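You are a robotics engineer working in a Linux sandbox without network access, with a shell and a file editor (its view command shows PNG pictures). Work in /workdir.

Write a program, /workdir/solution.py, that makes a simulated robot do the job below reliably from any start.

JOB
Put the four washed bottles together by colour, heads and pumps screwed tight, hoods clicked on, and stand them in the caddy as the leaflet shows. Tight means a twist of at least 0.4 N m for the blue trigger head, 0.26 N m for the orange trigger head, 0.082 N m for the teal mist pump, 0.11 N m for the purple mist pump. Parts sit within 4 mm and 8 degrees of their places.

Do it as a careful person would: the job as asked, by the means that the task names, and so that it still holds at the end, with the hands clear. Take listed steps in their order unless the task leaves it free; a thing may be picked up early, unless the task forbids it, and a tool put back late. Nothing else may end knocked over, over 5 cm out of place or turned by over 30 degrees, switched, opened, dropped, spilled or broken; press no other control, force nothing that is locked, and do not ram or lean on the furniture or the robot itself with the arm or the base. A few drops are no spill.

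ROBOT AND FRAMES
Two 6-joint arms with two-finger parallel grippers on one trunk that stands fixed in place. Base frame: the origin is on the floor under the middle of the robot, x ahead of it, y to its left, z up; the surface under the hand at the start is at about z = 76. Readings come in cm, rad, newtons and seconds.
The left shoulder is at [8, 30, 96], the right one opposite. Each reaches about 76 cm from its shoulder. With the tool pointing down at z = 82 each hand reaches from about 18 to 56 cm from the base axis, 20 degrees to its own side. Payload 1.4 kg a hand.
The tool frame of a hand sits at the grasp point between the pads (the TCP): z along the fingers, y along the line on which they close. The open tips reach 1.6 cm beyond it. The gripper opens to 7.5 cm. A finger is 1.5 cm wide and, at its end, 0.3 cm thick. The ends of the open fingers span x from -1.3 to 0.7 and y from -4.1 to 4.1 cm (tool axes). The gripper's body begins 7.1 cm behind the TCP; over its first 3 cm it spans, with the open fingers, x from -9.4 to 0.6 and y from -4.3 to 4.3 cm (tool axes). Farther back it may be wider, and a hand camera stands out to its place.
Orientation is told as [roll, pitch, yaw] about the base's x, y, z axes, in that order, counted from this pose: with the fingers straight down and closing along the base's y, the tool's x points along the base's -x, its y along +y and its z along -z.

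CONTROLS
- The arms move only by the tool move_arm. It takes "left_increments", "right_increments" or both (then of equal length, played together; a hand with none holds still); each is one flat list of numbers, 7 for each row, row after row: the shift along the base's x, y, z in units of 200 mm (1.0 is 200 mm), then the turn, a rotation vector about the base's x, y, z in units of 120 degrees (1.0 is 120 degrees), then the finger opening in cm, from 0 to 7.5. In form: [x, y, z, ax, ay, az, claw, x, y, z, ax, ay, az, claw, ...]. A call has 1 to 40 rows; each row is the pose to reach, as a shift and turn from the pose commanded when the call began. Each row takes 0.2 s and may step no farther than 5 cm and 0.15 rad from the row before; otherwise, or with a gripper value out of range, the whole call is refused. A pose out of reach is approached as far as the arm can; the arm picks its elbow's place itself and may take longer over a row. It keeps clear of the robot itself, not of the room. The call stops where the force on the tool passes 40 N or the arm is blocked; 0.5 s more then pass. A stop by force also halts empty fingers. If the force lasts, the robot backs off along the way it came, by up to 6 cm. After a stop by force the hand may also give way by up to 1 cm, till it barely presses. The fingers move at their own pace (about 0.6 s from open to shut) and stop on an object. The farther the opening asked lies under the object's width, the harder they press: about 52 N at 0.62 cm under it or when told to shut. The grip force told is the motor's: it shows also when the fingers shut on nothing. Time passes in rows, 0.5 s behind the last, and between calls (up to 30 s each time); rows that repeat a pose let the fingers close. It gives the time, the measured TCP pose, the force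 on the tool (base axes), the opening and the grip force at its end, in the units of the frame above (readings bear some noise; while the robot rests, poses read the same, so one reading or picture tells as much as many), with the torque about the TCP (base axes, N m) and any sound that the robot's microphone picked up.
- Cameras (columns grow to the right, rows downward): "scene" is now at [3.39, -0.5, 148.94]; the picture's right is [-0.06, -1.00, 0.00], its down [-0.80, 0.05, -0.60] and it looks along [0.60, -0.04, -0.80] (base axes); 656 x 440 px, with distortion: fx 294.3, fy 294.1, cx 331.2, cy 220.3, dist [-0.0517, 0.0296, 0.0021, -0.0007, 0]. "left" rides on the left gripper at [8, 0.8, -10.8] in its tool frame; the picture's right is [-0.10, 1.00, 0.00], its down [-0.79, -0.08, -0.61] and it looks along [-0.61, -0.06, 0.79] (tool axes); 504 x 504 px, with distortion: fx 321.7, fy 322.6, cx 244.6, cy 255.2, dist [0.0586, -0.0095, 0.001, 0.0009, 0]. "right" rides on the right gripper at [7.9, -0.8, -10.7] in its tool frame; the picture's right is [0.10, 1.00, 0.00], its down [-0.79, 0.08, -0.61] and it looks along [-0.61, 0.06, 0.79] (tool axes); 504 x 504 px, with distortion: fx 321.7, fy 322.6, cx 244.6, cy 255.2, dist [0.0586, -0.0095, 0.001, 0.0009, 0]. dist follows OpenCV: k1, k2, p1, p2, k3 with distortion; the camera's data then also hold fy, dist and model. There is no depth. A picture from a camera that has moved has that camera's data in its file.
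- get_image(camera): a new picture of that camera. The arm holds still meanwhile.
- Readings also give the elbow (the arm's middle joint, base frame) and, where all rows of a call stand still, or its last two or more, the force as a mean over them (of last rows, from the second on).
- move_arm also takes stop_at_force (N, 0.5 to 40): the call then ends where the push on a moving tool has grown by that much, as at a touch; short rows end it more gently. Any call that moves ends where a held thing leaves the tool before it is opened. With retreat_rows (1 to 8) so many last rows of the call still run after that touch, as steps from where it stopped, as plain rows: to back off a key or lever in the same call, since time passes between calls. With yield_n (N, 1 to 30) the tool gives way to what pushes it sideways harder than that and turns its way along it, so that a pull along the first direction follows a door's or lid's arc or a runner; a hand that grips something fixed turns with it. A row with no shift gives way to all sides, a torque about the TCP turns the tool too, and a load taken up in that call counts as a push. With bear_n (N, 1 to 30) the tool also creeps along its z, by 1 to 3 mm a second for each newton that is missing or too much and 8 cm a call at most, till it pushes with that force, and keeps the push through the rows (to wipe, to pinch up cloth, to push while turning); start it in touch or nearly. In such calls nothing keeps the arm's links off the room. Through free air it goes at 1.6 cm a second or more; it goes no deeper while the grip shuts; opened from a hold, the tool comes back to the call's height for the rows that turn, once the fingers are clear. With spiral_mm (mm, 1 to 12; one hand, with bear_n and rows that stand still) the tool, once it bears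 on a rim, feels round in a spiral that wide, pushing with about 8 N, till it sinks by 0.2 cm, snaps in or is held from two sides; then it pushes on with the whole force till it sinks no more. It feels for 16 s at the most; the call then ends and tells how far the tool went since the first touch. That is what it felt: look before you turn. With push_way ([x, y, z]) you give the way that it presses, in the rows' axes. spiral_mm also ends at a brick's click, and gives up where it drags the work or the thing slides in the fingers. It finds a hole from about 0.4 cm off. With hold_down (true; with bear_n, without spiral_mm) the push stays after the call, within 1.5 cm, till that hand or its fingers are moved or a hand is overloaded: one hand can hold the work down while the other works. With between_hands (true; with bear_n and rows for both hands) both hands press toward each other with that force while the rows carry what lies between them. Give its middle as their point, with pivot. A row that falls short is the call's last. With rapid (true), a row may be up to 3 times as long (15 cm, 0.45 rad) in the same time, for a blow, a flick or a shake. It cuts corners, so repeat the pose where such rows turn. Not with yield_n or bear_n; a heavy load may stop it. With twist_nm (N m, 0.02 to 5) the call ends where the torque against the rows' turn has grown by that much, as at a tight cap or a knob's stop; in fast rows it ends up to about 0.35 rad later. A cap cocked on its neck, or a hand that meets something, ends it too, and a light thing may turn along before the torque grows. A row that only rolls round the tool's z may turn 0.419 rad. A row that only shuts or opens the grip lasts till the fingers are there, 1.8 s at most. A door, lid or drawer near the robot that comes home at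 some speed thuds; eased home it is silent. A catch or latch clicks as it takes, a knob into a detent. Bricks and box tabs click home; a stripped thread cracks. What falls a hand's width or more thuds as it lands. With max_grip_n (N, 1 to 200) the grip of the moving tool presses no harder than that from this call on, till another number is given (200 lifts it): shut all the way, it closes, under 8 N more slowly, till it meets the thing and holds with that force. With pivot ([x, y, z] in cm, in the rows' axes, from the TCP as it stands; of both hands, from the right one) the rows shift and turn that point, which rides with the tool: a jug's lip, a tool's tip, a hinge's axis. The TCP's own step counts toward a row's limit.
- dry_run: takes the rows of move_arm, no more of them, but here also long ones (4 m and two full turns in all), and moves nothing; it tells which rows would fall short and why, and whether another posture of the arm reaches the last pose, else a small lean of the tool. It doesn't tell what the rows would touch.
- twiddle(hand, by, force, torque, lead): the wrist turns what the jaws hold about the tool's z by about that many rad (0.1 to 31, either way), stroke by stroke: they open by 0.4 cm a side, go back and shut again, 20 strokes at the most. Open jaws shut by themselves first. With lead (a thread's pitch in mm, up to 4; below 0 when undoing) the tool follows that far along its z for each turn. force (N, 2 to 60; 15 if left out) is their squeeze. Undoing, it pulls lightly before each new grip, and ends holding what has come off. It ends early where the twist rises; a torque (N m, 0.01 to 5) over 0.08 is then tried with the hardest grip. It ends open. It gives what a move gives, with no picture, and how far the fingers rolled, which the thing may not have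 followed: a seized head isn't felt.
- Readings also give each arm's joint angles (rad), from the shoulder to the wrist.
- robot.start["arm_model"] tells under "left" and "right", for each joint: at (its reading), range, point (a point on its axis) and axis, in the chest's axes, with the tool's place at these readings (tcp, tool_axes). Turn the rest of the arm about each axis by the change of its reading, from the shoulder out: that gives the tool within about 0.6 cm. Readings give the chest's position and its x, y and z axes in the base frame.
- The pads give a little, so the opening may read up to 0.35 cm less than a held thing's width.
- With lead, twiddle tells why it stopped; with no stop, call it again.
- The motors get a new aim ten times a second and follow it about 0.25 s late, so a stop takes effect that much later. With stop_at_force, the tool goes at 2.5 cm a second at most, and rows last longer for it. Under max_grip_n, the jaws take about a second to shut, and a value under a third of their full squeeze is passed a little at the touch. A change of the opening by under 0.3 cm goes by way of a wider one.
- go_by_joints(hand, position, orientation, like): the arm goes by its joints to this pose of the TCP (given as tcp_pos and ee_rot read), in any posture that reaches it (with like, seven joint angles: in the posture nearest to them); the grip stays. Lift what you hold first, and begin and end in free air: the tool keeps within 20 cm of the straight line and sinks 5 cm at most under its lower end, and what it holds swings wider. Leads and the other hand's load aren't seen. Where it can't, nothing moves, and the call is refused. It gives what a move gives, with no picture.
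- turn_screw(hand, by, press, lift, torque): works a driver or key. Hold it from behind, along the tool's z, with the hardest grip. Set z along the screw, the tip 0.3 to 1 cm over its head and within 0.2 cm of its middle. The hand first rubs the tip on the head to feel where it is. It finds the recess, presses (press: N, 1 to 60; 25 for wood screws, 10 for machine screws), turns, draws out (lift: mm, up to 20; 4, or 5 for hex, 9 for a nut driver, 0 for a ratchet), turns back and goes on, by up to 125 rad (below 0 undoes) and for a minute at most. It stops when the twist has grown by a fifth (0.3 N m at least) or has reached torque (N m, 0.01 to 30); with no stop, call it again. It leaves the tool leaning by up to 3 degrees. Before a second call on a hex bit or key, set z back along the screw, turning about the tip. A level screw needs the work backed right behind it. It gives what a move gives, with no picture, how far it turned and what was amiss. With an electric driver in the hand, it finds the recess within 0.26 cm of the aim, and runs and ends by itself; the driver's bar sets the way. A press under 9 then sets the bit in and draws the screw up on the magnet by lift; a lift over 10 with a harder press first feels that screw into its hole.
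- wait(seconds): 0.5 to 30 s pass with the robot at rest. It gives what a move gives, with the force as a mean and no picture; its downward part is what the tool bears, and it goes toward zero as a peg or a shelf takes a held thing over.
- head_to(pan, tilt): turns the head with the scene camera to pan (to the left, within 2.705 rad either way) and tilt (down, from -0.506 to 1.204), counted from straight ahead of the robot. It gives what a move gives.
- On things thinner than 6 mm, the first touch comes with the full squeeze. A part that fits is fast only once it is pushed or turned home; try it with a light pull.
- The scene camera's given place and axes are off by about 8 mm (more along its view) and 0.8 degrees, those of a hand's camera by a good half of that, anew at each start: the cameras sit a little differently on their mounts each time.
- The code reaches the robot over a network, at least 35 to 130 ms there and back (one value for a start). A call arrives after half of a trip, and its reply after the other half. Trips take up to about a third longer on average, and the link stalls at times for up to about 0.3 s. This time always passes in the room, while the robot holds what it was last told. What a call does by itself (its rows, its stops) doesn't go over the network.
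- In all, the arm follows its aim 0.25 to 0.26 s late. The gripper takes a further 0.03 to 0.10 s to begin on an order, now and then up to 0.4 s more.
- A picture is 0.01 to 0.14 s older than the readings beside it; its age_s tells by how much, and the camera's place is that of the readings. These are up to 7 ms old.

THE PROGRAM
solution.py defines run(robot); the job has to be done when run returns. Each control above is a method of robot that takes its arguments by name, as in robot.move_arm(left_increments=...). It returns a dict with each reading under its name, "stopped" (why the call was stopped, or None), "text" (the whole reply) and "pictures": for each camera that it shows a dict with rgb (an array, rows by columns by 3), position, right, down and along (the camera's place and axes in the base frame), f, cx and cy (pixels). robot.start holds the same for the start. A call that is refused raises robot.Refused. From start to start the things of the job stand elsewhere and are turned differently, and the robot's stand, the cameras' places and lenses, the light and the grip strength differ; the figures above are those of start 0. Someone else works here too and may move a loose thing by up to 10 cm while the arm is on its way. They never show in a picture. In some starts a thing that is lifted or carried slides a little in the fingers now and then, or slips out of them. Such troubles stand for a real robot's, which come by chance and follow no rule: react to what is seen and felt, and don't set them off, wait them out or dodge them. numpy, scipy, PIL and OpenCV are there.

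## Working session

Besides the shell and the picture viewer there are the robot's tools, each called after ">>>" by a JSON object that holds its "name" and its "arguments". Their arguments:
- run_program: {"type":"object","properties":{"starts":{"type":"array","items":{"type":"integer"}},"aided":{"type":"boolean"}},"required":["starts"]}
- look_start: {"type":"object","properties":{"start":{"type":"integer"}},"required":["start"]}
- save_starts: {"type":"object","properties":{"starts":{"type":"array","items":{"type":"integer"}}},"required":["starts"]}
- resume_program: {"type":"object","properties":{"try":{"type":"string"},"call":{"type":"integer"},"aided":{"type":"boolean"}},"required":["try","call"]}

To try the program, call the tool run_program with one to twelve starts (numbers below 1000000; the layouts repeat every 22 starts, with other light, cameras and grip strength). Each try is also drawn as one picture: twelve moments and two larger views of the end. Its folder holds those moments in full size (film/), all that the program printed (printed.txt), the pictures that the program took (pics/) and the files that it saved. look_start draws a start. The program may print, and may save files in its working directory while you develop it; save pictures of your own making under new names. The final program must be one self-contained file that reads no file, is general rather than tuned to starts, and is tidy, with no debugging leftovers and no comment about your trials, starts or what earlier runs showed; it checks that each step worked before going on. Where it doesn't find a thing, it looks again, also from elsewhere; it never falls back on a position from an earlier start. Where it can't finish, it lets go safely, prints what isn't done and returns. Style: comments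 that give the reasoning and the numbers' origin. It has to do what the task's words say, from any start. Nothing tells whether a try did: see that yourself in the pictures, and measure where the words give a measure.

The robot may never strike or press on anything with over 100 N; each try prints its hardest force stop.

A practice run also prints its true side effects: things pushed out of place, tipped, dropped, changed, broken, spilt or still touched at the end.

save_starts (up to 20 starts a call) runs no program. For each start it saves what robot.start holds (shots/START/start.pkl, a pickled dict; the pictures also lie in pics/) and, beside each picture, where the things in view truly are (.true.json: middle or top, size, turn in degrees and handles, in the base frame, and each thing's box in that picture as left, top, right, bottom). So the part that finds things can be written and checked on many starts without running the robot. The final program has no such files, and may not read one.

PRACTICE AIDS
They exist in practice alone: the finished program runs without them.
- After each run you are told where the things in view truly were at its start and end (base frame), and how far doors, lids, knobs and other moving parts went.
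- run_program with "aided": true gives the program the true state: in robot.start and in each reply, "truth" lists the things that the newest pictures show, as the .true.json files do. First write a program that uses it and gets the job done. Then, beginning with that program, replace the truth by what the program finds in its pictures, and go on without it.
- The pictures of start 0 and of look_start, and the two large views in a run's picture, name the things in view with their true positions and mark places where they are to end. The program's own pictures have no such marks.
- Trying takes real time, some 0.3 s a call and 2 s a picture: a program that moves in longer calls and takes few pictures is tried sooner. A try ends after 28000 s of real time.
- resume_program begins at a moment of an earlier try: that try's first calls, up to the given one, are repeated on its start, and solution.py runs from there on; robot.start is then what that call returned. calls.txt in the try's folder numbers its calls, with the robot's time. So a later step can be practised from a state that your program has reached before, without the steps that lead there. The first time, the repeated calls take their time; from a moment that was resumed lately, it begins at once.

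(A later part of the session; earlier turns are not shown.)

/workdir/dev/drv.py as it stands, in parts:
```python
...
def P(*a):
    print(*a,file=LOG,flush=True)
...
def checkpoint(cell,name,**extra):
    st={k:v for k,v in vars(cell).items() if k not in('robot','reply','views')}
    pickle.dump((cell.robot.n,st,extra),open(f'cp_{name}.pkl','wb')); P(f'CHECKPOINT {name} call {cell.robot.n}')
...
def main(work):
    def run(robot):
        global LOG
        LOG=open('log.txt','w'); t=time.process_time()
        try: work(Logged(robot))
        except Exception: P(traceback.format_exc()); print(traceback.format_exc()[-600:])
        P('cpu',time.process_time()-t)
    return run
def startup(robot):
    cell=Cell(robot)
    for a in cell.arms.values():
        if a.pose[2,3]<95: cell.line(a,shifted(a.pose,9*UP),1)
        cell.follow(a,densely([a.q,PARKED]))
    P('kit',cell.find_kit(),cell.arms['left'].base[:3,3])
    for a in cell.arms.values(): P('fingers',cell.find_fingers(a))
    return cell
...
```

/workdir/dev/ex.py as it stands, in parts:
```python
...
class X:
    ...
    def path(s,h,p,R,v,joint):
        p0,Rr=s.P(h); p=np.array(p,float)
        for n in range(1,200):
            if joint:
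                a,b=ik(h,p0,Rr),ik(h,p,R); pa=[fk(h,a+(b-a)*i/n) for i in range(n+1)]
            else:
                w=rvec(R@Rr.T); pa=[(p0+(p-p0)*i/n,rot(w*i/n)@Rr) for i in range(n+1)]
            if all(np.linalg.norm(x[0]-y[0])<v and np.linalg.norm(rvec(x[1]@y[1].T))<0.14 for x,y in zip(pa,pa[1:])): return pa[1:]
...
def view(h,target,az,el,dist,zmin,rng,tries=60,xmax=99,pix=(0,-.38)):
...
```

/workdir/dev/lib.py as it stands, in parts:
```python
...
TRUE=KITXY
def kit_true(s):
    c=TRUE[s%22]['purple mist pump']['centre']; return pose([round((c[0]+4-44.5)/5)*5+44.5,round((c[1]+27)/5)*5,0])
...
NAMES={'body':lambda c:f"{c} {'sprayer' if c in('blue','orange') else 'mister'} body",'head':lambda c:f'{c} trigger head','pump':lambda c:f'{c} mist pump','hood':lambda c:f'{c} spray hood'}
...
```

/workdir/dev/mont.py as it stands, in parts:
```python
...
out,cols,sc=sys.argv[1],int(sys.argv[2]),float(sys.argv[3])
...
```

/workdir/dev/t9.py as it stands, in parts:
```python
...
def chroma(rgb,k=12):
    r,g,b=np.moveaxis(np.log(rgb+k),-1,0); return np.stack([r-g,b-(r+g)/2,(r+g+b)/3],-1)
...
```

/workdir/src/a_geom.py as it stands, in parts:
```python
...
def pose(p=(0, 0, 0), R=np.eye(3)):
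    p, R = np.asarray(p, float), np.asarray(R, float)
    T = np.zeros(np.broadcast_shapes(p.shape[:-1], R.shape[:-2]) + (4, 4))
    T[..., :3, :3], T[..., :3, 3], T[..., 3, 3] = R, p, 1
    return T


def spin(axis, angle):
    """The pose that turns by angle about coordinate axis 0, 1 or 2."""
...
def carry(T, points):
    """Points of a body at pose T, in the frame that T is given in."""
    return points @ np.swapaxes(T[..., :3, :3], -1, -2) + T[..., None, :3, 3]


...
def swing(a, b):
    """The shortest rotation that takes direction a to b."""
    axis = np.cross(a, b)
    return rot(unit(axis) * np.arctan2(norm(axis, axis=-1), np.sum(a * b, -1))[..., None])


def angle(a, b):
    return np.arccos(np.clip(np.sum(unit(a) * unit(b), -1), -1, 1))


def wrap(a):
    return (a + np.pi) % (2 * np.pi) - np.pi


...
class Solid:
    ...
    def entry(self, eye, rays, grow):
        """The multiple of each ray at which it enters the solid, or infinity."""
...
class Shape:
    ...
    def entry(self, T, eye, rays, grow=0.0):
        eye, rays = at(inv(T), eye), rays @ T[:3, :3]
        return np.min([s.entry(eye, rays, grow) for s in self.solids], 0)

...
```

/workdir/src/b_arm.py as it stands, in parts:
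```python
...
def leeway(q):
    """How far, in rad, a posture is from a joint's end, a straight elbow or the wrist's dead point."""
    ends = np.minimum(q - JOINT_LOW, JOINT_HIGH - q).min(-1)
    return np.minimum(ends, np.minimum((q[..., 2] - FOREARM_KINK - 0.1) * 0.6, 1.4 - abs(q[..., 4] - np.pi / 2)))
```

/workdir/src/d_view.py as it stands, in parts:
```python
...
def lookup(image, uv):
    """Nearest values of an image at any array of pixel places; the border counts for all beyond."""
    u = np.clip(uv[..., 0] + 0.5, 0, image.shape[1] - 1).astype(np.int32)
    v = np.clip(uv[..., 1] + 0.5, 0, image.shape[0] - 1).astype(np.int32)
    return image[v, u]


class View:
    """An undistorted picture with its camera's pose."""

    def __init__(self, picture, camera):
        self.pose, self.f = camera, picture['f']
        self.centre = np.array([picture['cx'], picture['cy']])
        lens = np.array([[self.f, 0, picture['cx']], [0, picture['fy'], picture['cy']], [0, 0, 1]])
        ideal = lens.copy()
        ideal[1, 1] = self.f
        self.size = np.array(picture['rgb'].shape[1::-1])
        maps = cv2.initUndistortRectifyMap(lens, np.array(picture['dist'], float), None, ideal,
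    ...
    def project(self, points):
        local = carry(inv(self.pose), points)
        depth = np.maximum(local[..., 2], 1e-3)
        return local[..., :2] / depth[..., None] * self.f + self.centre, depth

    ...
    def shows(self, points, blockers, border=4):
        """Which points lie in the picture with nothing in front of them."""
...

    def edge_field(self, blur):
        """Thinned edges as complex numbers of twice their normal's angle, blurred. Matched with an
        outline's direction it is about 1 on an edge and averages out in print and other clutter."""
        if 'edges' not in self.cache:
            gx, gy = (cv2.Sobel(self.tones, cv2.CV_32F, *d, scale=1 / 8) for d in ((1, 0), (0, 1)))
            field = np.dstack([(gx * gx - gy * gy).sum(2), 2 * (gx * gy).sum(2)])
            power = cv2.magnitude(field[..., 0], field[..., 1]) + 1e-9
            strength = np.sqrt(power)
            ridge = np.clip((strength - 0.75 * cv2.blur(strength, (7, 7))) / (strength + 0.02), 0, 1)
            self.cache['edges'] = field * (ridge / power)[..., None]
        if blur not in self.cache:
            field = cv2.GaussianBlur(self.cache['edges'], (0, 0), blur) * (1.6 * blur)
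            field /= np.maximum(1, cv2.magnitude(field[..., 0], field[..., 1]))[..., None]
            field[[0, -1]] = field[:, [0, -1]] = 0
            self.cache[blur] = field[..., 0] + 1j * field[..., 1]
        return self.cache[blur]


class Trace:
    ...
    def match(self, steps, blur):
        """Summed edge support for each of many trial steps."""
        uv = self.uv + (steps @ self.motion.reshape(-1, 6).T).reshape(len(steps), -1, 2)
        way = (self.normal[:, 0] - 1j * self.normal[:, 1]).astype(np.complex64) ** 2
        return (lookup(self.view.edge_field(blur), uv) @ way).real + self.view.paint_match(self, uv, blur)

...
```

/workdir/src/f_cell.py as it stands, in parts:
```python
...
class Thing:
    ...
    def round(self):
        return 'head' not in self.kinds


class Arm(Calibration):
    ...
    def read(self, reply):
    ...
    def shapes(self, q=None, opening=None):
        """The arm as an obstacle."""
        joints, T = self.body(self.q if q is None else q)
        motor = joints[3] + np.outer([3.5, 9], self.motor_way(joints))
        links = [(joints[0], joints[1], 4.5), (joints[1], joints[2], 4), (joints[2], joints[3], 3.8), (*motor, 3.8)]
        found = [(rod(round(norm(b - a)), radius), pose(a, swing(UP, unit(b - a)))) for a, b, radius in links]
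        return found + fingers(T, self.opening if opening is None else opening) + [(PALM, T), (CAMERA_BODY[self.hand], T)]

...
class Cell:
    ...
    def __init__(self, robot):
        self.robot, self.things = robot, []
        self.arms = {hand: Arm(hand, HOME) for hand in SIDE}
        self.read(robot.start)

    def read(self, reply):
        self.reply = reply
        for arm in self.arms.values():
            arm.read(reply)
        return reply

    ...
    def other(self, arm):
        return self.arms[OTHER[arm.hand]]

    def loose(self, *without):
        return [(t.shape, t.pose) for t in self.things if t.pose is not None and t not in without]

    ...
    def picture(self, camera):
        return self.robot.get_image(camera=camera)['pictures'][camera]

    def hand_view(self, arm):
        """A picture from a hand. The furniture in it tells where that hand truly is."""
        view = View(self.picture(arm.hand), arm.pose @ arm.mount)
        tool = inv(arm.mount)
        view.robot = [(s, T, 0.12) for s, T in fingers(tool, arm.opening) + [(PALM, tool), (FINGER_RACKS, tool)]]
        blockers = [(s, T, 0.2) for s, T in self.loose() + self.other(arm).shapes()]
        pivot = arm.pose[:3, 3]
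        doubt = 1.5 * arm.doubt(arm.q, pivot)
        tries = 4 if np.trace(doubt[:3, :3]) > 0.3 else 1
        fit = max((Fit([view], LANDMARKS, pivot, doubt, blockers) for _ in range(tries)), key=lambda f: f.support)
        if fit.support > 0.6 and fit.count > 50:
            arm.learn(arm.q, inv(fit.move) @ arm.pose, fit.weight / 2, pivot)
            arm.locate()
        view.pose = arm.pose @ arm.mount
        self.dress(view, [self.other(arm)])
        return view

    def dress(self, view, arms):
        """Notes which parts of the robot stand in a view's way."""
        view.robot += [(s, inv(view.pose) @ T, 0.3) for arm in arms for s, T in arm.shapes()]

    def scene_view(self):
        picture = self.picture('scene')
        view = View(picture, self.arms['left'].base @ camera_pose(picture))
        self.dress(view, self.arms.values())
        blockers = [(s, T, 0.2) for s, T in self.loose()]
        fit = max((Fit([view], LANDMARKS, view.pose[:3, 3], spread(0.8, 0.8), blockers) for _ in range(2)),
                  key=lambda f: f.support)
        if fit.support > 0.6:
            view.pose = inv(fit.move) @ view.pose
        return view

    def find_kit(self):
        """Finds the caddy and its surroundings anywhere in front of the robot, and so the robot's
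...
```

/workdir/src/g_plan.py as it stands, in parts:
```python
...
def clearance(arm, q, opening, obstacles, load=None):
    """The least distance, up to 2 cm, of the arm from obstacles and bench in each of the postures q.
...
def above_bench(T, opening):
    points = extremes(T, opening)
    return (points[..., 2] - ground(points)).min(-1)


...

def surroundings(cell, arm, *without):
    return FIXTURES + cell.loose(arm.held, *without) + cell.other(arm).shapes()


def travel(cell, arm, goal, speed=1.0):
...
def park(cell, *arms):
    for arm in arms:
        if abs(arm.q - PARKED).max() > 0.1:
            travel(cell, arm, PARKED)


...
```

```bash
cd /workdir; cat dev/drv.py dev/lib.py dev/lg.sh dev/logs.py dev/t9.py; cat solution.py; cat runs/013_start15/solution.py
```

```text
# development driver: logging, overlays, checkpoints
import lib
from lib import *
import traceback,contextlib
LOG=None
def P(*a):
    print(*a,file=LOG,flush=True)
class Logged:
    def __init__(s,robot,n=0): s.r=robot; s.start=robot.start; s.Refused=robot.Refused; s.n=n; s.truth={}; s.keep(robot.start); s.npic=0
    def keep(s,r):
        for o in r.get('truth') or []: s.truth[o['name']]=o
    def __getattr__(s,name):
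        f=getattr(s.r,name)
        def call(**k):
            s.n+=1; r=f(**k); s.keep(r)
            if name=='get_image': s.npic+=1; P(f' #{s.n} pic {k["camera"]}'); return r
            hs=[h for h in SIDE if h+'_increments' in k or k.get('hand')==h]
            o={a:b for a,b in k.items() if 'incr' not in a}
            ex=[l for l in r['text'].split('\n') if not l.startswith(('left_','right_','chest','head pan','t:','left joints','right joints'))]
            P(f" #{s.n} t{r.get('t')} {name if name!='move_arm' else ''}",*[f"{h[0]} n{len(k.get(h+'_increments',[]))//7} p{r[h+'_tcp_pos']} F{r[h+'_ft_force']} T{r[h+'_torque']} o{r[h+'_opening']}/{r[h+'_grip_force']}" for h in hs],o or '',ex or '', 'STOP '+r['stopped'] if r.get('stopped') else '')
            return r
        return call
NF=[0]
def note(self,what,*args):
    if what=='text': return P('  ',*args)
    thing,views,fit=args
    NF[0]+=1; T=fit.move@thing.pose
    st=step_between(thing.pose,T,thing.middle)
    P(f'  fit{NF[0]} {thing} n{fit.count} sup{fit.support:.2f} d{st[:3]} r{(st[3:]/DEG).round(1)} -> {T[:3,3]} ax{T[:3,2]}')
    ims=[]
    for v in views[:4]:
        uv,d=v.project(thing.middle[None]); w=float(np.clip(v.f/d[0]*(np.ptp(thing.shape.corners[:,2])+4),60,400)); sc=400/w
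        im=overlay(v,[(thing.shape,T)],sc,(uv[0,0]-w/2,uv[0,1]-w/2,w,w),px=4)
        ims.append(label(im,f'{NF[0]} #{self.robot.n} {thing} {fit.support:.2f}'))
    os.makedirs('fits',exist_ok=True); grid(ims,len(ims),f'fits/{NF[0]:03d}.jpg')
Cell.note=note
def checkpoint(cell,name,**extra):
    st={k:v for k,v in vars(cell).items() if k not in('robot','reply','views')}
    pickle.dump((cell.robot.n,st,extra),open(f'cp_{name}.pkl','wb')); P(f'CHECKPOINT {name} call {cell.robot.n}')
def restore(robot,run,name):
    n,st,extra=pickle.load(open(f'/workdir/runs/{run}/cp_{name}.pkl','rb'))
    robot.n=n; cell=Cell(robot); vars(cell).update(st); cell.read(robot.start if 'left_opening' in robot.start else extra['reply']); return cell,extra
def main(work):
    def run(robot):
        global LOG
        LOG=open('log.txt','w'); t=time.process_time()
        try: work(Logged(robot))
        except Exception: P(traceback.format_exc()); print(traceback.format_exc()[-600:])
        P('cpu',time.process_time()-t)
    return run
def startup(robot):
    cell=Cell(robot)
    for a in cell.arms.values():
        if a.pose[2,3]<95: cell.line(a,shifted(a.pose,9*UP),1)
        cell.follow(a,densely([a.q,PARKED]))
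    P('kit',cell.find_kit(),cell.arms['left'].base[:3,3])
    for a in cell.arms.values(): P('fingers',cell.find_fingers(a))
    return cell
def from_truth(cell):
    tr=cell.robot.truth; c=tr['purple mist pump']['centre']; K=pose([round((c[0]+4-44.5)/5)*5+44.5,round((c[1]+27)/5)*5,0]); cell.K=K
    for c in CLOSURE:
        for k in ('body',CLOSURE[c])+(('hood',) if CLOSURE[c]=='pump' else ()):
            t=Thing(c,k); o=tr[NAMES[k](c)]; cell.things.append(t)
            if o.get('tilt',9)<2: t.pose=upright_pose(o,k,K)
def tru(cell,*things):
    for c,k in things:
        o=cell.robot.truth[NAMES[k](c)]; P('   TRUE',c,k,at(inv(cell.K),o['centre']),'yaw',o['yaw'],'tilt',o['tilt'],o['foot_top_z'])
# loads src/*.py into one namespace (as the final file will be)
import os
os.environ.setdefault('OPENBLAS_NUM_THREADS','1')
import glob,pickle,time,sys
for _f in sorted(glob.glob('/workdir/src/*.py')): exec(compile(open(_f).read(),_f,'exec'),globals())
from logs import load,grid,label
np.set_printoptions(precision=2,suppress=True,linewidth=170)
if not hasattr(View,'paint_match'): View.paint_match=lambda *a:0
def overlay(v,parts,sc=1,crop=None,blockers=(),col=(0,255,0),px=3,im=None,gain=True):
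    if im is None:
        g=min(2.2,200/np.percentile(v.rgb,97)) if gain else 1
        im=cv2.resize(np.clip(v.rgb[...,::-1]*max(g,1),0,255).astype(np.uint8),None,fx=sc,fy=sc,interpolation=cv2.INTER_CUBIC)
    if parts:
        t=Trace(v,parts,np.zeros(3),list(blockers),px)
        for u in t.uv: cv2.circle(im,tuple(np.round(((u+.5)*sc-.5)*4).astype(int)),2 if sc<2 else 4,col,-1,cv2.LINE_AA,2)
    if crop is not None:
        x,y,w,h=[int(c*sc) for c in crop]; im=cv2.copyMakeBorder(im,2000,2000,2000,2000,0)[2000+y:2000+y+h,2000+x:2000+x+w].copy()
    return im
KITXY={}
for s in range(22):
    import json
    for c in ('scene','left','right'):
        for o in json.load(open(f'/workdir/shots/{s}/pics/000_{c}.true.json'))['things']:
            KITXY.setdefault(s,{})[o['name']]=o
TRUE=KITXY
def kit_true(s):
    c=TRUE[s%22]['purple mist pump']['centre']; return pose([round((c[0]+4-44.5)/5)*5+44.5,round((c[1]+27)/5)*5,0])
def ortho(v,K,origin,du,dv,w,h,res=10):
    u,t=np.meshgrid(np.arange(int(w*res))/res,np.arange(int(h*res))/res)
    P=np.array(origin)+u[...,None]*np.array(du)+t[...,None]*np.array(dv)
    uv,_=v.project(carry(K,P.reshape(-1,3)))
    return cv2.remap(v.rgb,uv.reshape(u.shape+(2,)).astype(np.float32),None,cv2.INTER_CUBIC)
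def toolpose(s,h): return pose(s[h+'_tcp_pos'],Rotation.from_euler('xyz',s[h+'_ee_rot']).as_matrix())@TOOL_DOWN
def thing_pose(o):
    return pose(o['centre'])@spin(2,o['yaw']*DEG)
def regviews(name,s,pick=lambda l:True):
    L=load(name); out,mounts=pickle.load(open(f'/workdir/runs/{name}/reg.pkl','rb')); K=kit_true(s); R=[]
    for i,l in enumerate(L):
        if i not in out or not pick(l): continue
        v=View(l['pic'],out[i][0]); v.i,v.log,v.tool,v.name=i,l,out[i][1],name
        if l['cam']!='scene':
            I=inv(mounts[l['cam']]); v.robot=[(x,A,.15) for x,A in fingers(I,l['state'][l['cam']+'_opening'])]+[(PALM,I,.3),(Shape([Solid(box((-9,1),(-12,12),(-9,-6.3)))]),I,0)]
        v.truth={o['name']:{**o,'centre':at(inv(K),o['centre'])} for o in list(TRUE[s%22].values())+list(l.get('truth') or []) if 'centre' in o}
        R.append(v)
    return R
NAMES={'body':lambda c:f"{c} {'sprayer' if c in('blue','orange') else 'mister'} body",'head':lambda c:f'{c} trigger head','pump':lambda c:f'{c} mist pump','hood':lambda c:f'{c} spray hood'}
def upright_pose(o,kind,K):
    c=at(inv(K),o['centre']); z=o['foot_top_z'][0]
    if kind in('body','hood'): return pose([c[0],c[1],ground(c) if z<76.8 else z])
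    if kind=='pump': return pose([c[0],c[1],o['foot_top_z'][1]-3.2])
    T=pose([c[0],c[1],o['foot_top_z'][1]-5.3])@spin(2,np.pi+o['yaw']*DEG); return T@pose([-.6,0,0])
class FakeRobot:
    def __init__(s,start): s.start=pickle.load(open(f'/workdir/shots/{start}/start.pkl','rb'))
def fake_cell(s):
    cell=Cell(FakeRobot(s)); K=kit_true(s); cell.arms={h:Arm(h,inv(K)) for h in SIDE}; cell.read(cell.reply)
    for a in cell.arms.values(): a.q=PARKED.copy(); a.locate()
    for c in CLOSURE:
        for k in ('body',CLOSURE[c])+(('hood',) if CLOSURE[c]=='pump' else ()):
            t=Thing(c,k); o=TRUE[s%22][NAMES[k](c)]; cell.things.append(t)
            if o.get('tilt',9)<2: t.pose=upright_pose(o,k,K)
    return cell
def getthing(cell,c,k): return [t for t in cell.things if t.colour==c and t.kinds[0]==k][0]
def desc(p,T):
    if p is None: return None
    f=lambda A:f"tilt{np.degrees(np.arccos(-A[2,2])):.0f} az{np.degrees(np.arctan2(A[1,2],A[0,2])):.0f} p{A[:3,3].round(1)} lw{leeway(p.arm.posture(A)):.2f}"
    return f"{p.arm.hand} {p.what} m{p.merit:.1f} op+{p.opening-p.width:.1f} z{p.tool[2,3]:.1f} | {f(T@p.tool)}"+(f" -> {f(p.goal@p.tool)}" if p.goal is not None else '')
#!/bin/bash
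# short view of a run's log
grep -vE "^ #[0-9]+ (pic|t[0-9.]+  [lr] n[0-9]+ .*/[0-9.]+( \{'[a-z_]+': [0-9.]+\})? *$)" /workdir/runs/$1/log.txt | cut -c1-${2:-220}
import pickle,cv2,numpy as np
def load(d): return pickle.load(open(f'/workdir/runs/{d}/log.pkl','rb'))
def grid(ims,cols,out):
    h=max(i.shape[0] for i in ims);w=max(i.shape[1] for i in ims)
    ims=[cv2.copyMakeBorder(i,0,h-i.shape[0],0,w-i.shape[1],0) for i in ims]
    while len(ims)%cols: ims.append(ims[0]*0)
    cv2.imwrite(out,np.vstack([np.hstack(ims[i:i+cols]) for i in range(0,len(ims),cols)]))
def label(im,t):
    im=np.ascontiguousarray(im); cv2.putText(im,str(t),(4,16),0,.55,(0,0,255),2); return im
from lib import *
from t5 import RUNS
def chroma(rgb,k=12):
    r,g,b=np.moveaxis(np.log(rgb+k),-1,0); return np.stack([r-g,b-(r+g)/2,(r+g+b)/3],-1)
D={}
def add(k,x): D.setdefault(k,[]).append(x)
views=[]
for n,s in RUNS: views+=[(s,v) for v in regviews(n,s)[::2]] if n.startswith('009') else []
def surf(v,P,blk):
    P=P[v.shows(P,blk)]; return lookup(v.rgb,v.project(P)[0])
g=np.mgrid[-16:12:1.5,-37:37:1.5].reshape(2,-1).T; MATP=np.c_[g,np.full(len(g),76.7)]
g=np.mgrid[-3.6:3.7:7.2,-13:13:.7].reshape(2,-1).T; CADP=np.c_[g,np.full(len(g),80.25)]
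g=np.mgrid[-19:25:1.5,41:47:1.5].reshape(2,-1).T; g=np.r_[g,np.mgrid[-19:5:1.5,-60:-41:1.5].reshape(2,-1).T]; BP=np.c_[g,np.full(len(g),76.1)]
g=np.mgrid[14:30:1.5,-66:-42:1.5].reshape(2,-1).T; TP=np.c_[g,np.full(len(g),76.4)]
for s,v in views:
    K=kit_true(s); th=[]
    for c in CLOSURE:
        for k in ('body',CLOSURE[c])+(('hood',) if CLOSURE[c]=='pump' else ()):
            o=TRUE[s][NAMES[k](c)]
            if o.get('tilt',9)<2: th.append((c,k,model(c,(k,)),upright_pose(o,k,K)))
    blk=[(x,T,.1) for x,T in FURNITURE]; allb=blk+[(x,T,.3) for _,_,x,T in th]
    m=surf(v,MATP,allb)
    if len(m)<40: continue
    ref=np.median(chroma(m),0); cad=surf(v,CADP,allb[1:])
    if len(cad)>15: add('cadmed',[np.median(chroma(cad),0)-ref])
    add('ref',[ref])
    add('mat',chroma(m)-ref); add('bench',chroma(surf(v,BP,allb))-ref); add('tray',chroma(surf(v,TP,allb))-ref); add('caddy',chroma(cad)-ref)
    for c,k,sh,T in th:
        for so in sh.solids:
            if so.paint==c:
                P=so.skin(.4); P=P[P[:,2]>(6.3 if k=='body' else -9)]; ctr=(so.low+so.high)/2; P=(P-ctr)*[.7,.7,.85]+ctr
                P=carry(T,P); add(c+' '+k,chroma(surf(v,P,blk+[(x,A,.2) for _,_,x,A in th if x is not sh]))-ref)
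D={k:np.vstack(x) for k,x in D.items()}
pickle.dump(D,open('col.pkl','wb'))
for k,x in D.items(): print(k,len(x),'med',np.median(x,0),'p10',np.percentile(x,10,0),'p90',np.percentile(x,90,0))
im=np.full((900,1100,3),255,np.uint8)
cols={'blue':(255,100,0),'teal':(120,180,0),'purple':(200,0,160),'orange':(0,130,255),'mat':(30,50,90),'bench':(0,220,220),'tray':(250,200,150),'caddy':(150,150,150)}
for k,x in D.items():
    c=cols.get(k.split()[0])
    if c is None: continue
    if 'body' in k: c=tuple(int(.6*a) for a in c)
    for p in x[RNG.permutation(len(x))[:2500]]: cv2.circle(im,(int(650+p[0]*450),int(480-p[1]*400)),1,c,-1)
cv2.line(im,(650,0),(650,900),0);cv2.line(im,(0,480),(1100,480),0)
cv2.imwrite('../v/a.png',im)
import sys
sys.path.insert(0,'/workdir/dev')
from drv import *
def both(cell,a,c,tag=''):
    s=''; ax=a.held.pose[:3,2]
    for x in cell.arms.values(): s+=f" {x.hand[0]}: Tax {x.torque@ax:.2f} F{x.force} q5 {x.q[5]/DEG:.1f}"
    tr=cell.robot.truth; y1,y2=tr[NAMES['body'](c)]['yaw'],tr[NAMES[CLOSURE[c]](c)]['yaw']; s+=f" yaws {y1} {y2} rel {(y1-y2)%360}"
    P('  B',tag,s)
def setdown(cell,a,goal,drop,opening):
    T=bring(cell,a,goal,drop); cell.settle(a,shifted(T,(drop-.4)*UP)); creep(cell,a,shifted(T,.5*UP)); touch_down(cell,a,3); th=a.held; P('down',th.pose[:3,3],th.pose[:3,2])
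    let_go(cell,a,opening); see_resting(cell,a,th,cell.hand_view(a))
def work(robot):
    cell,ex=restore(robot,'016_start15','headloose'); R,L=cell.arms['right'],cell.arms['left']
    b,he=(getthing(cell,'blue',k) for k in('body','head')); a=R
    def st(): tru(cell,('blue','body'),('blue','head'))
    see_resting(cell,a,b,cell.hand_view(a))
    p=find_picks(a,he.shape,he.pose,[[2*UP]],FIXTURES+cell.loose(he),Grasps(he.shape,3000,['shroud'],(0,0)))[0]; P(desc(p,he.pose))
    reach_for(cell,he,p); grasp(cell,he,p); see_held(cell,a,cell.hand_view(a)); st()
    turn(cell,a,-1.85-a.q[5]); st(); touch_down(cell,a,5); P('z',he.pose[2,3])
    turn(cell,a,1.85-a.q[5],bear_n=6); st(); P('z',he.pose[2,3])
    cell.line(a,shifted(a.pose,3*UP)); v=cell.hand_view(a); st()
    see_resting(cell,a,b,v)
    b.pose=he.pose@pose([0,0,-10.6]); refit(cell,b,[v],spread(.2,1.5))
    b.kinds+=('head',); cell.things.remove(he); a.held=b; a.grip=a.grip@pose([0,0,-SEAT['head']]); a.locate()
    T,tool,width=find_meeting(cell,a)
    travel(cell,a,a.posture(T@inv(a.grip)))
    cell.jaws(L,min(7.5,width+3)); travel(cell,L,L.posture(backed(b.pose@tool,6)))
    v=cell.hand_view(L)
    refit(cell,b,[v],spread(.4,1.5)+L.doubt(L.q,b.middle),3); G=b.pose@tool
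    cell.line(L,backed(G,2)); cell.line(L,G); cell.settle(L,G); cell.jaws(L,0,35); a.locate()
    for c in ('scene','right','left'): cell.picture(c)
    both(cell,a,'blue'); checkpoint(cell,'met',reply=cell.reply)
    for s in range(4):
        q=a.q[5]
        for k in range(8):
            stop=turn(cell,a,.3,.7,twist_nm=.25); both(cell,a,'blue')
            if stop: break
        if stop: break
        cell.jaws(L,7.5); turn(cell,a,q-a.q[5]); cell.jaws(L,0,35)
    for k in range(8): turn(cell,a,.04); both(cell,a,'blue')
    cell.jaws(L,7.5); cell.line(L,backed(L.pose,7)); refit(cell,b,[cell.hand_view(L)],spread(.4,1.5)); a.locate(); park(cell,L)
    g=Goal(turned(pose([-9,-8,MAT_TOP])),2); pl,m=find_places(a,inv(a.grip)[None],np.array([4.]),np.array([2.3]),g,surroundings(cell,a))
    setdown(cell,a,g.poses[pl[0]],2,4.); st()
    checkpoint(cell,'tight',reply=cell.reply)
    p=find_transfer(cell,b,Goal(pose([0,10.2,CADDY_FLOOR])@spin(2,np.pi/2),4.1)); P('PLAN',desc(p,b.pose))
    if p.arm is L: park(cell,R)
    take(cell,b,p); a=p.arm; setdown(cell,a,p.goal,4.1,p.opening); park(cell,L,R); cell.picture('scene'); st()
run=main(work)
import sys
sys.path.insert(0,'/workdir/dev')
from drv import *
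def transfer(cell,thing,goal,**k):
    p=find_transfer(cell,thing,goal,**k); P('PLAN',thing,desc(p,thing.pose)); take(cell,thing,p); return p
def work(robot):
    cell=startup(robot); from_truth(cell); R,L=cell.arms['right'],cell.arms['left']
    for a,y in ((R,-25),(L,25)):
        travel(cell,a,inverse(a.hand,pose([33,y,103])@spin(2,-.4*SIDE[a.hand])@spin(1,-.7)@TOOL_DOWN)); cell.hand_view(a); park(cell,a)
    b,pu,ho=(getthing(cell,'teal',k) for k in('body','pump','hood'))
    st=pose([-9,-8,MAT_TOP])
    p=transfer(cell,b,Goal(turned(st),3)); a=p.arm
    T=bring(cell,a,p.goal,3); creep(cell,a,shifted(T,.5*UP)); cell.settle(a,shifted(T,.5*UP)); P('before touch',b.pose[:3,3]); touch_down(cell,a,3); P('after touch',b.pose[:3,3],b.pose[:3,2])
    let_go(cell,a,p.opening); see_resting(cell,a,b,cell.hand_view(a)); tru(cell,('teal','body'))
    if a is L: park(cell,L)
    checkpoint(cell,'body',reply=cell.reply)
    G=lib.Grasps; lib.Grasps=lambda s,n,h:G(s,n,h,(0,0))
    p=transfer(cell,pu,Goal(turned(b.pose@pose([0,0,8.1])),8.4)); lib.Grasps=G; a=p.arm
    T=bring(cell,a,inv(b.pose)@p.goal,8.4,b)
    creep(cell,a,shifted(T,5*UP)); cell.settle(a,shifted(T,5*UP)); creep(cell,a,shifted(T,1.4*UP));
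    v=cell.hand_view(a); see_held(cell,a,v); cell.settle(a,shifted(T,1.4*UP)); tru(cell,('teal','body'),('teal','pump'))
    creep(cell,a,shifted(T,.3*UP)); touch_down(cell,a,4); P('pump z',pu.pose[:3,3]-b.pose[:3,3],'roll',a.q[5]); cell.hand_view(a); tru(cell,('teal','body'),('teal','pump'))
    checkpoint(cell,'pump',reply=cell.reply)
run=main(work)
```

```bash
cd /workdir; cat dev/t5.py; cat dev/mont.py; ls runs; ls runs/009_start2 runs/009_start2/pics | head -60; cat > /tmp/tt.py <<'E'
import sys
sys.path.insert(0,'/workdir/dev')
from lib import *
for s in range(22):
    K=kit_true(s); out=[f'{s} K{K[:2,3]}']
    for c in CLOSURE:
        for k in ('body',CLOSURE[c])+(('hood',) if CLOSURE[c]=='pump' else ()):
            o=TRUE[s][NAMES[k](c)]; p=at(inv(K),o['centre'])
            if k=='pump': continue
            out.append(f"{c[0]}{k[:2]}({p[0]:.0f},{p[1]:.0f}"+(f",z{p[2]:.0f} t{o['tilt']:.0f} y{o['yaw']:.0f}" if o.get('tilt',9)>=2 else (' R' if k=='head' else ''))+')')
    print(' '.join(out))
E
python3 /tmp/tt.py
```

```text
from lib import *
RUNS=[(f'009_start{s}',s) for s in (13,2,7,12,15,20)]+[('005_start0',0),('006_start3',3),('006_start13',13),('006_start14',14)]
def rect(v,c,w,h,res,z0):
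    d=v.pose[:3,3]-c; side=unit(np.cross(UP,d))
    im=ortho(v,HOME,np.r_[c[:2],z0+h]-side*w/2,side,-UP,w,h,res); g=min(2.5,220/np.percentile(im,98)); im=(im*g).clip(0,255).astype(np.uint8)[...,::-1].copy()
    for k in range(h+1): cv2.line(im,(0,k*res),(12,k*res),(0,0,255),1); cv2.line(im,(w*res//2-4,k*res),(w*res//2+4,k*res),(0,0,255),1); cv2.putText(im,str(h-k),(12,k*res+4),0,.4,(0,0,255),1)
    return im
if __name__=='__main__':
  cand={}
  for n,s in RUNS:
    for v in regviews(n,s,lambda l:l['cam']!='scene'):
        for name,o in v.truth.items():
            if not any(k in name for k in('body','hood')) or o.get('tilt',9)>1 or ('pump' in name and abs(o['centre'][2]-82.6)>.1): continue
            c=o['centre']; z=o['foot_top_z']; pts=np.array([[*c[:2],z[0]+1 if 'pump' not in name else 84.5],[*c[:2],z[1]]])
            if not v.shows(pts,[(x,T,0) for x,T in LANDMARKS],25).all(): continue
            d=v.pose[:3,3]-pts.mean(0); sc=np.hypot(*d[:2])**2/norm(d)**3*(1 if norm(d)<36 else .3)
            cand.setdefault(name,[]).append((sc,len(cand.get(name,[])),v,c,z))
            cand[name]=sorted(cand[name],key=lambda x:-x[0])[:2]
  ims=[]
  for name in sorted(cand,key=lambda n:n.split()[-1]):
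    for sc,_,v,c,z in cand[name]:
        big='body' in name
        im=rect(v,c,7 if big else 4,13 if big else 5,32 if big else 56,z[0] if 'pump' not in name else 83.4); d=v.pose[:3,3]-c
        ims.append(label(im,f'{v.name[4:]}#{v.i} el{np.degrees(np.arcsin(d[2]/norm(d))):.0f}'))
  grid(ims,8,'../v/a.png')
import sys,cv2,numpy as np,glob,os
# usage: mont.py out cols scale files...
out,cols,sc=sys.argv[1],int(sys.argv[2]),float(sys.argv[3])
ims=[]
for f in sys.argv[4:]:
    im=cv2.imread(f); im=cv2.resize(im,None,fx=sc,fy=sc,interpolation=cv2.INTER_CUBIC if sc>1 else cv2.INTER_AREA)
    cv2.putText(im,os.path.basename(f)[:-4],(4,16),0,.55,(0,0,255),2); ims.append(im)
h=max(i.shape[0] for i in ims);w=max(i.shape[1] for i in ims)
ims=[cv2.copyMakeBorder(i,0,h-i.shape[0],0,w-i.shape[1],0) for i in ims]
while len(ims)%cols: ims.append(ims[0]*0)
cv2.imwrite(out,np.vstack([np.hstack(ims[i:i+cols]) for i in range(0,len(ims),cols)]))
003_start2
004_start0
005_start0
006_start13
006_start14
006_start3
007_start3
008_start3
009_start12
009_start13
009_start15
009_start2
009_start20
009_start7
010_start15
011_start11
012_start11
013_start15
014_start15
015_start15
016_start15
017_start15
runs/009_start2:
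calls.txt
film
film.png
log.pkl
out.txt
pics
printed.txt
reg.pkl
solution.py

runs/009_start2/pics:
000_left.json
000_left.png
000_right.json
000_right.png
000_scene.json
000_scene.png
003_scene.json
003_scene.png
004_left.json
004_left.png
006_left.json
006_left.png
008_left.json
008_left.png
010_right.json
010_right.png
012_right.json
012_right.png
015_right.json
015_right.png
018_scene.json
018_scene.png
020_scene.json
020_scene.png
022_left.json
022_left.png
025_left.json
025_left.png
028_left.json
028_left.png
030_left.json
030_left.png
032_left.json
032_left.png
035_left.json
035_left.png
037_left.json
037_left.png
040_left.json
040_left.png
042_left.json
042_left.png
044_left.json
044_left.png
047_left.json
047_left.png
050_left.json
050_left.png
0 K[49.5  0. ] tbo(-15,6) tho(-14,-13) pbo(-8,35) pho(-16,-23) bbo(-8,22) bhe(6,-20 R) obo(0,36) ohe(9,-30,z78 t88 y24)
1 K[ 49.5 -15. ] tbo(11,22) tho(-8,-16) pbo(11,14) pho(-15,-25) bbo(3,28) bhe(3,-21,z79 t102 y92) obo(-12,14) ohe(5,-40,z82 t22 y-90)
2 K[44.5 -5. ] tbo(19,8,z78 t91 y-95) tho(-19,-22) pbo(-16,12) pho(-11,-28) bbo(10,34) bhe(10,-16,z79 t99 y171) obo(1,20) ohe(8,-29,z79 t107 y-77)
3 K[ 44.5 -10. ] tbo(-9,-6) tho(-14,-17) pbo(-15,18) pho(-10,-25) bbo(13,15) bhe(6,-20 R) obo(-16,7) ohe(8,-30,z78 t91 y34)
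4 K[49.5 -5. ] tbo(-8,26) tho(-19,-12,z77 t90 y-94) pbo(-13,19) pho(-12,-28) bbo(6,38) bhe(6,-20 R) obo(10,29) ohe(21,-46,z79 t102 y-23)
5 K[49.5 -5. ] tbo(-4,20) tho(-8,-12) pbo(-2,43) pho(-12,-28) bbo(-14,8) bhe(4,-24,z79 t102 y-144) obo(24,22,z78 t101 y79) ohe(6,-32 R)
6 K[ 49.5 -10. ] tbo(-16,13) tho(-10,-20) pbo(-4,26) pho(-19,-25) bbo(9,23) bhe(3,-23,z79 t102 y-80) obo(-4,36) ohe(3,-33,z79 t102 y173)
7 K[ 49.5 -10. ] tbo(-10,-13) tho(-16,-19) pbo(10,14) pho(-15,-28) bbo(-14,19) bhe(3,-22,z79 t102 y7) obo(-12,8) ohe(3,-36,z79 t107 y-20)
8 K[54.5 -5. ] tbo(10,10) tho(-15,-15) pbo(-11,12) pho(-16,-29) bbo(12,31) bhe(2,-24,z79 t102 y-97) obo(-5,38) ohe(-4,-42,z78 t92 y-150)
9 K[ 44.5 -15. ] tbo(-12,15) tho(-15,-22) pbo(-14,28) pho(-19,-26,z77 t90 y85) bbo(24,17,z79 t89 y-83) bhe(6,-20 R) obo(-0,26) ohe(2,-39,z78 t102 y49)
10 K[49.5 -5. ] tbo(-10,28) tho(-10,-16) pbo(-11,37) pho(-15,-24) bbo(9,24) bhe(9,-18,z79 t101 y166) obo(-9,14) ohe(10,-34,z78 t80 y24)
11 K[54.5  0. ] tbo(-9,31) tho(-18,-18) pbo(-16,20) pho(-10,-29) bbo(-10,4) bhe(6,-20 R) obo(-8,19) ohe(0,-35,z79 t102 y-84)
12 K[54.5  5. ] tbo(-4,37) tho(-8,-19) pbo(19,13,z78 t90 y-92) pho(-8,-32) bbo(-14,36) bhe(3,-24,z79 t102 y-83) obo(1,47,z78 t101 y-171) ohe(4,-37,z79 t102 y-101)
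13 K[49.5  0. ] tbo(-16,-6) tho(-19,-15) pbo(11,13) pho(-11,-29) bbo(-10,37) bhe(6,-20 R) obo(-10,17) ohe(7,-54,z79 t107 y-162)
14 K[49.5 -5. ] tbo(-16,-6) tho(-15,-20) pbo(19,27,z78 t90 y89) pho(-8,-35) bbo(-1,20) bhe(4,-19,z83 t43 y-163) obo(-3,36) ohe(2,-36,z78 t96 y-162)
15 K[ 44.5 -15. ] tbo(-16,-11) tho(-12,-23) pbo(-8,22) pho(-9,-31) bbo(9,14) bhe(6,-20 R) obo(-15,15) ohe(3,-37,z79 t102 y-122)
16 K[44.5  0. ] tbo(-13,0) tho(-19,-15) pbo(12,34) pho(-19,-20) bbo(11,15) bhe(6,-20 R) obo(-9,35) ohe(10,-33,z78 t80 y9)
17 K[44.5 -5. ] tbo(-13,20) tho(-15,-15) pbo(13,25) pho(-14,-28) bbo(-10,3) bhe(4,-23,z79 t102 y-80) obo(6,37) ohe(6,-32 R)
18 K[44.5 -5. ] tbo(-5,25) tho(-15,-19) pbo(-10,10) pho(-8,-23) bbo(-5,49,z79 t89 y167) bhe(10,-19,z79 t102 y-14) obo(10,32) ohe(1,-37,z79 t102 y-116)
19 K[ 54.5 -10. ] tbo(-12,28) tho(-11,-12) pbo(-7,10) pho(-11,-22) bbo(-3,30) bhe(6,-20 R) obo(-16,5) ohe(2,-32,z79 t102 y107)
20 K[54.5  0. ] tbo(-14,22) tho(-16,-13) pbo(-13,16) pho(-10,-30) bbo(-12,6) bhe(6,-20 R) obo(5,23) ohe(-15,-41,z83 t178 y177)
21 K[49.5 -5. ] tbo(-13,-2) tho(-15,-18) pbo(-16,20) pho(-11,-22) bbo(13,12) bhe(6,-20 R) obo(-9,36) ohe(3,-31,z79 t102 y-49)
```

View /workdir/shots/2/pics/000_scene.png

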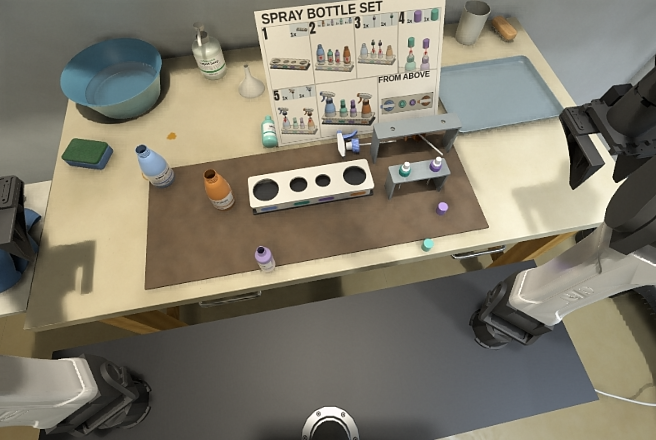

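```bash
cd /workdir; python3 - <<'E'
import re
s=open('src/d_view.py').read()
s=s.replace('''class View:
    """An undistorted picture with its camera's pose."""
''','''def chroma(rgb):
    """Red against green, blue against both, and brightness; as logarithms, so shade hardly tells."""
    r, g, b = np.moveaxis(np.log(rgb + 12), -1, 0)
    return np.stack([r - g, b - (r + g) / 2, (r + g + b) / 3], -1)


def ramp(x, low, high):
    return np.clip((x - low) / (high - low), 0, 1)


# The mat is the reference against each camera's colour cast; white lies this far from it. Round
# white, each colour has its hue and the saturation at which it parts from tray, rack and mat.
WHITE = np.float32([-0.12, 0.19, 0])
HUES = {'teal': (158, 0.2), 'blue': (113, 0.3), 'purple': (66, 0.18), 'orange': (-58, 0.45)}


class View:
    """An undistorted picture with its camera's pose."""
''')
s=s.replace('''    def edge_field(self, blur):''','''    def find_mat(self, blockers, otherwise):
        """The mat's chroma in this picture, if enough of it shows."""
        points = box(np.arange(-16, 13, 1.5), np.arange(-37, 38, 1.5), [MAT_TOP])
        points = points[self.shows(points, blockers)]
        self.mat = np.median(chroma(lookup(self.rgb, self.project(points)[0])), 0) if len(points) > 60 else otherwise
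        return self.mat

    def paint(self, name):
        """How surely each pixel has that paint, from 0 to 1."""
        if name not in self.cache:
            x, y, light = cv2.split(chroma(cv2.GaussianBlur(self.rgb, (0, 0), 0.8)) - self.mat - WHITE)
            hue, saturation = np.arctan2(y, x), np.hypot(x, y)
            for colour, (middle, least) in HUES.items():
                self.cache[colour] = (ramp(abs(wrap(hue - middle * DEG)), 30 * DEG, 17 * DEG)
                                      * ramp(saturation, least - 0.06, least + 0.06) * ramp(light, -1.1, -0.8))
            self.cache['white'] = ramp(light, 0.2, 0.5) * ramp(saturation, 0.25, 0.15)
        return self.cache[name]

    def edge_field(self, blur):''')
s=s.replace(" + self.view.paint_match(self, uv, blur)","")
open('src/d_view.py','w').write(s)
s=open('src/f_cell.py').read()
s=s.replace('''        self.robot, self.things = robot, []
''','''        self.robot, self.things = robot, []
        self.mats = dict.fromkeys(('scene', *SIDE), np.float32([0.16, -0.29, 4.3]))  # each camera's last view of the mat
        self.wary = False  # something is lost, and may stand anywhere
''')
s=s.replace('''        self.dress(view, [self.other(arm)])
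        return view
''','''        self.dress(view, [self.other(arm)])
        self.mats[arm.hand] = view.find_mat([(s, T, 0.3) for s, T in FURNITURE + self.loose()], self.mats[arm.hand])
        return view
''')
s=s.replace('''            view.pose = inv(fit.move) @ view.pose
        return view
''','''            view.pose = inv(fit.move) @ view.pose
        self.mats['scene'] = view.find_mat([(s, T, 0.3) for s, T in FURNITURE + self.loose()], self.mats['scene'])
        return view
''')
open('src/f_cell.py','w').write(s)
s=open('src/g_plan.py').read()
s=s.replace('''def surroundings(cell, arm, *without):
    return FIXTURES + cell.loose(arm.held, *without) + cell.other(arm).shapes()
''','''# As high as a finished bottle or a head in the rack stands.
UNKNOWN = Shape([Solid(box(BENCH_X, BENCH_Y, (BENCH_TOP, 92.5)))])


def surroundings(cell, arm, *without):
    return FIXTURES + cell.loose(arm.held, *without) + cell.other(arm).shapes() + [(UNKNOWN, HOME)] * cell.wary
''')
open('src/g_plan.py','w').write(s)
E
sed -i '/paint_match/d' dev/lib.py
cat > src/g_sight.py <<'E'


# ---------------------------------------------------------------------------------------------
# Looking for things
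# ---------------------------------------------------------------------------------------------

def look_at(cell, arms, points, distance, earlier=(), without=()):
    """A picture of points from about that distance, by whichever of arms shows most of them from
    a side that the earlier views have not. None if no hand can get there."""
    target, count, found = points.mean(0), 8000, []
    blockers = FURNITURE + cell.loose(*without)
    for arm in arms:
        ways = at(spin(2, RNG.uniform(-np.pi, np.pi, count)) @ spin(1, RNG.uniform(0.2, 1.25, count)), UP)
        far = distance * RNG.uniform(0.85, 1.4, count)
        # The camera aims a little below the target, which so stays above the fingers in the picture.
        cameras = (pose(target + far[:, None] * ways, swing(UP, -ways))
                   @ spin(2, RNG.uniform(-np.pi, np.pi, count)) @ spin(0, RNG.uniform(-0.25, 0, count)))
        postures = arm.posture(cameras @ inv(arm.mount))
        novelty = np.min([angle(ways, v.pose[:3, 3] - target) for v in earlier] + [np.ones(count)], 0)
        merits = novelty - far / distance - 0.1 * norm(postures - arm.q, axis=1) + np.minimum(leeway(postures), 0.3)
        usable = (leeway(postures) > 0.12) & (above_bench(cameras @ inv(arm.mount), arm.opening) > (18 if cell.wary else 3))
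        chosen = np.flatnonzero(usable)
        chosen = chosen[np.argsort(-merits[chosen] - RNG.uniform(0, 0.5, len(chosen)))[:80]]
        for i in chosen[clearance(arm, postures[chosen], arm.opening, surroundings(cell, arm)) > 1.5] if len(chosen) else ():
            eye, local = cameras[i, :3, 3], carry(inv(cameras[i]), points)
            slope = local[:, :2] / local[:, 2:]
            seen = (abs(slope[:, 0]) < 0.7) & (slope[:, 1] > -0.7) & (slope[:, 1] < 0.35)
            for shape, T in blockers:
                seen &= shape.entry(T, eye, points - eye) > 1
            found.append((merits[i] + 3 * seen.mean(), arm, postures[i]))
    for _, arm, posture in sorted(found, key=lambda f: -f[0])[:3]:
        try:
            park(cell, cell.other(arm))
            travel(cell, arm, posture)
            return cell.hand_view(arm)
        except Failed:
            continue


def area(xs, ys):
    return box(np.linspace(*xs, 7), np.linspace(*ys, 7), [MAT_TOP + 1.5])
E
cat > solution.py <<'E'
import sys
sys.path.insert(0,'/workdir/dev')
from drv import *
def work(robot):
    cell=startup(robot); R,L=cell.arms['right'],cell.arms['left']
    cell.wary=True; views=[cell.scene_view()]; t=time.process_time()
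    for a,ar in ((L,area((-19,22),(-8,48))),(R,area((-19,14),(-46,-8)))):
        for k in range(2 if a is L else 3):
            v=look_at(cell,[a],ar,36 if a is L else 30,views); P('view',a.hand,None if v is None else v.pose[:3,3],time.process_time()-t)
            if v is not None: views.append(v)
    park(cell,R,L)
    for v in views: v.cache={}; v.tones=v.tones.astype(np.float16); v.rgb=v.rgb.round().astype(np.uint8)
    pickle.dump((views,robot.truth),open('views.pkl','wb')); checkpoint(cell,'surveyed',reply=cell.reply)
run=main(work)
E
python3 -c "
import sys; sys.path.insert(0,'dev')
from lib import *"
```

```text
(no output)
```

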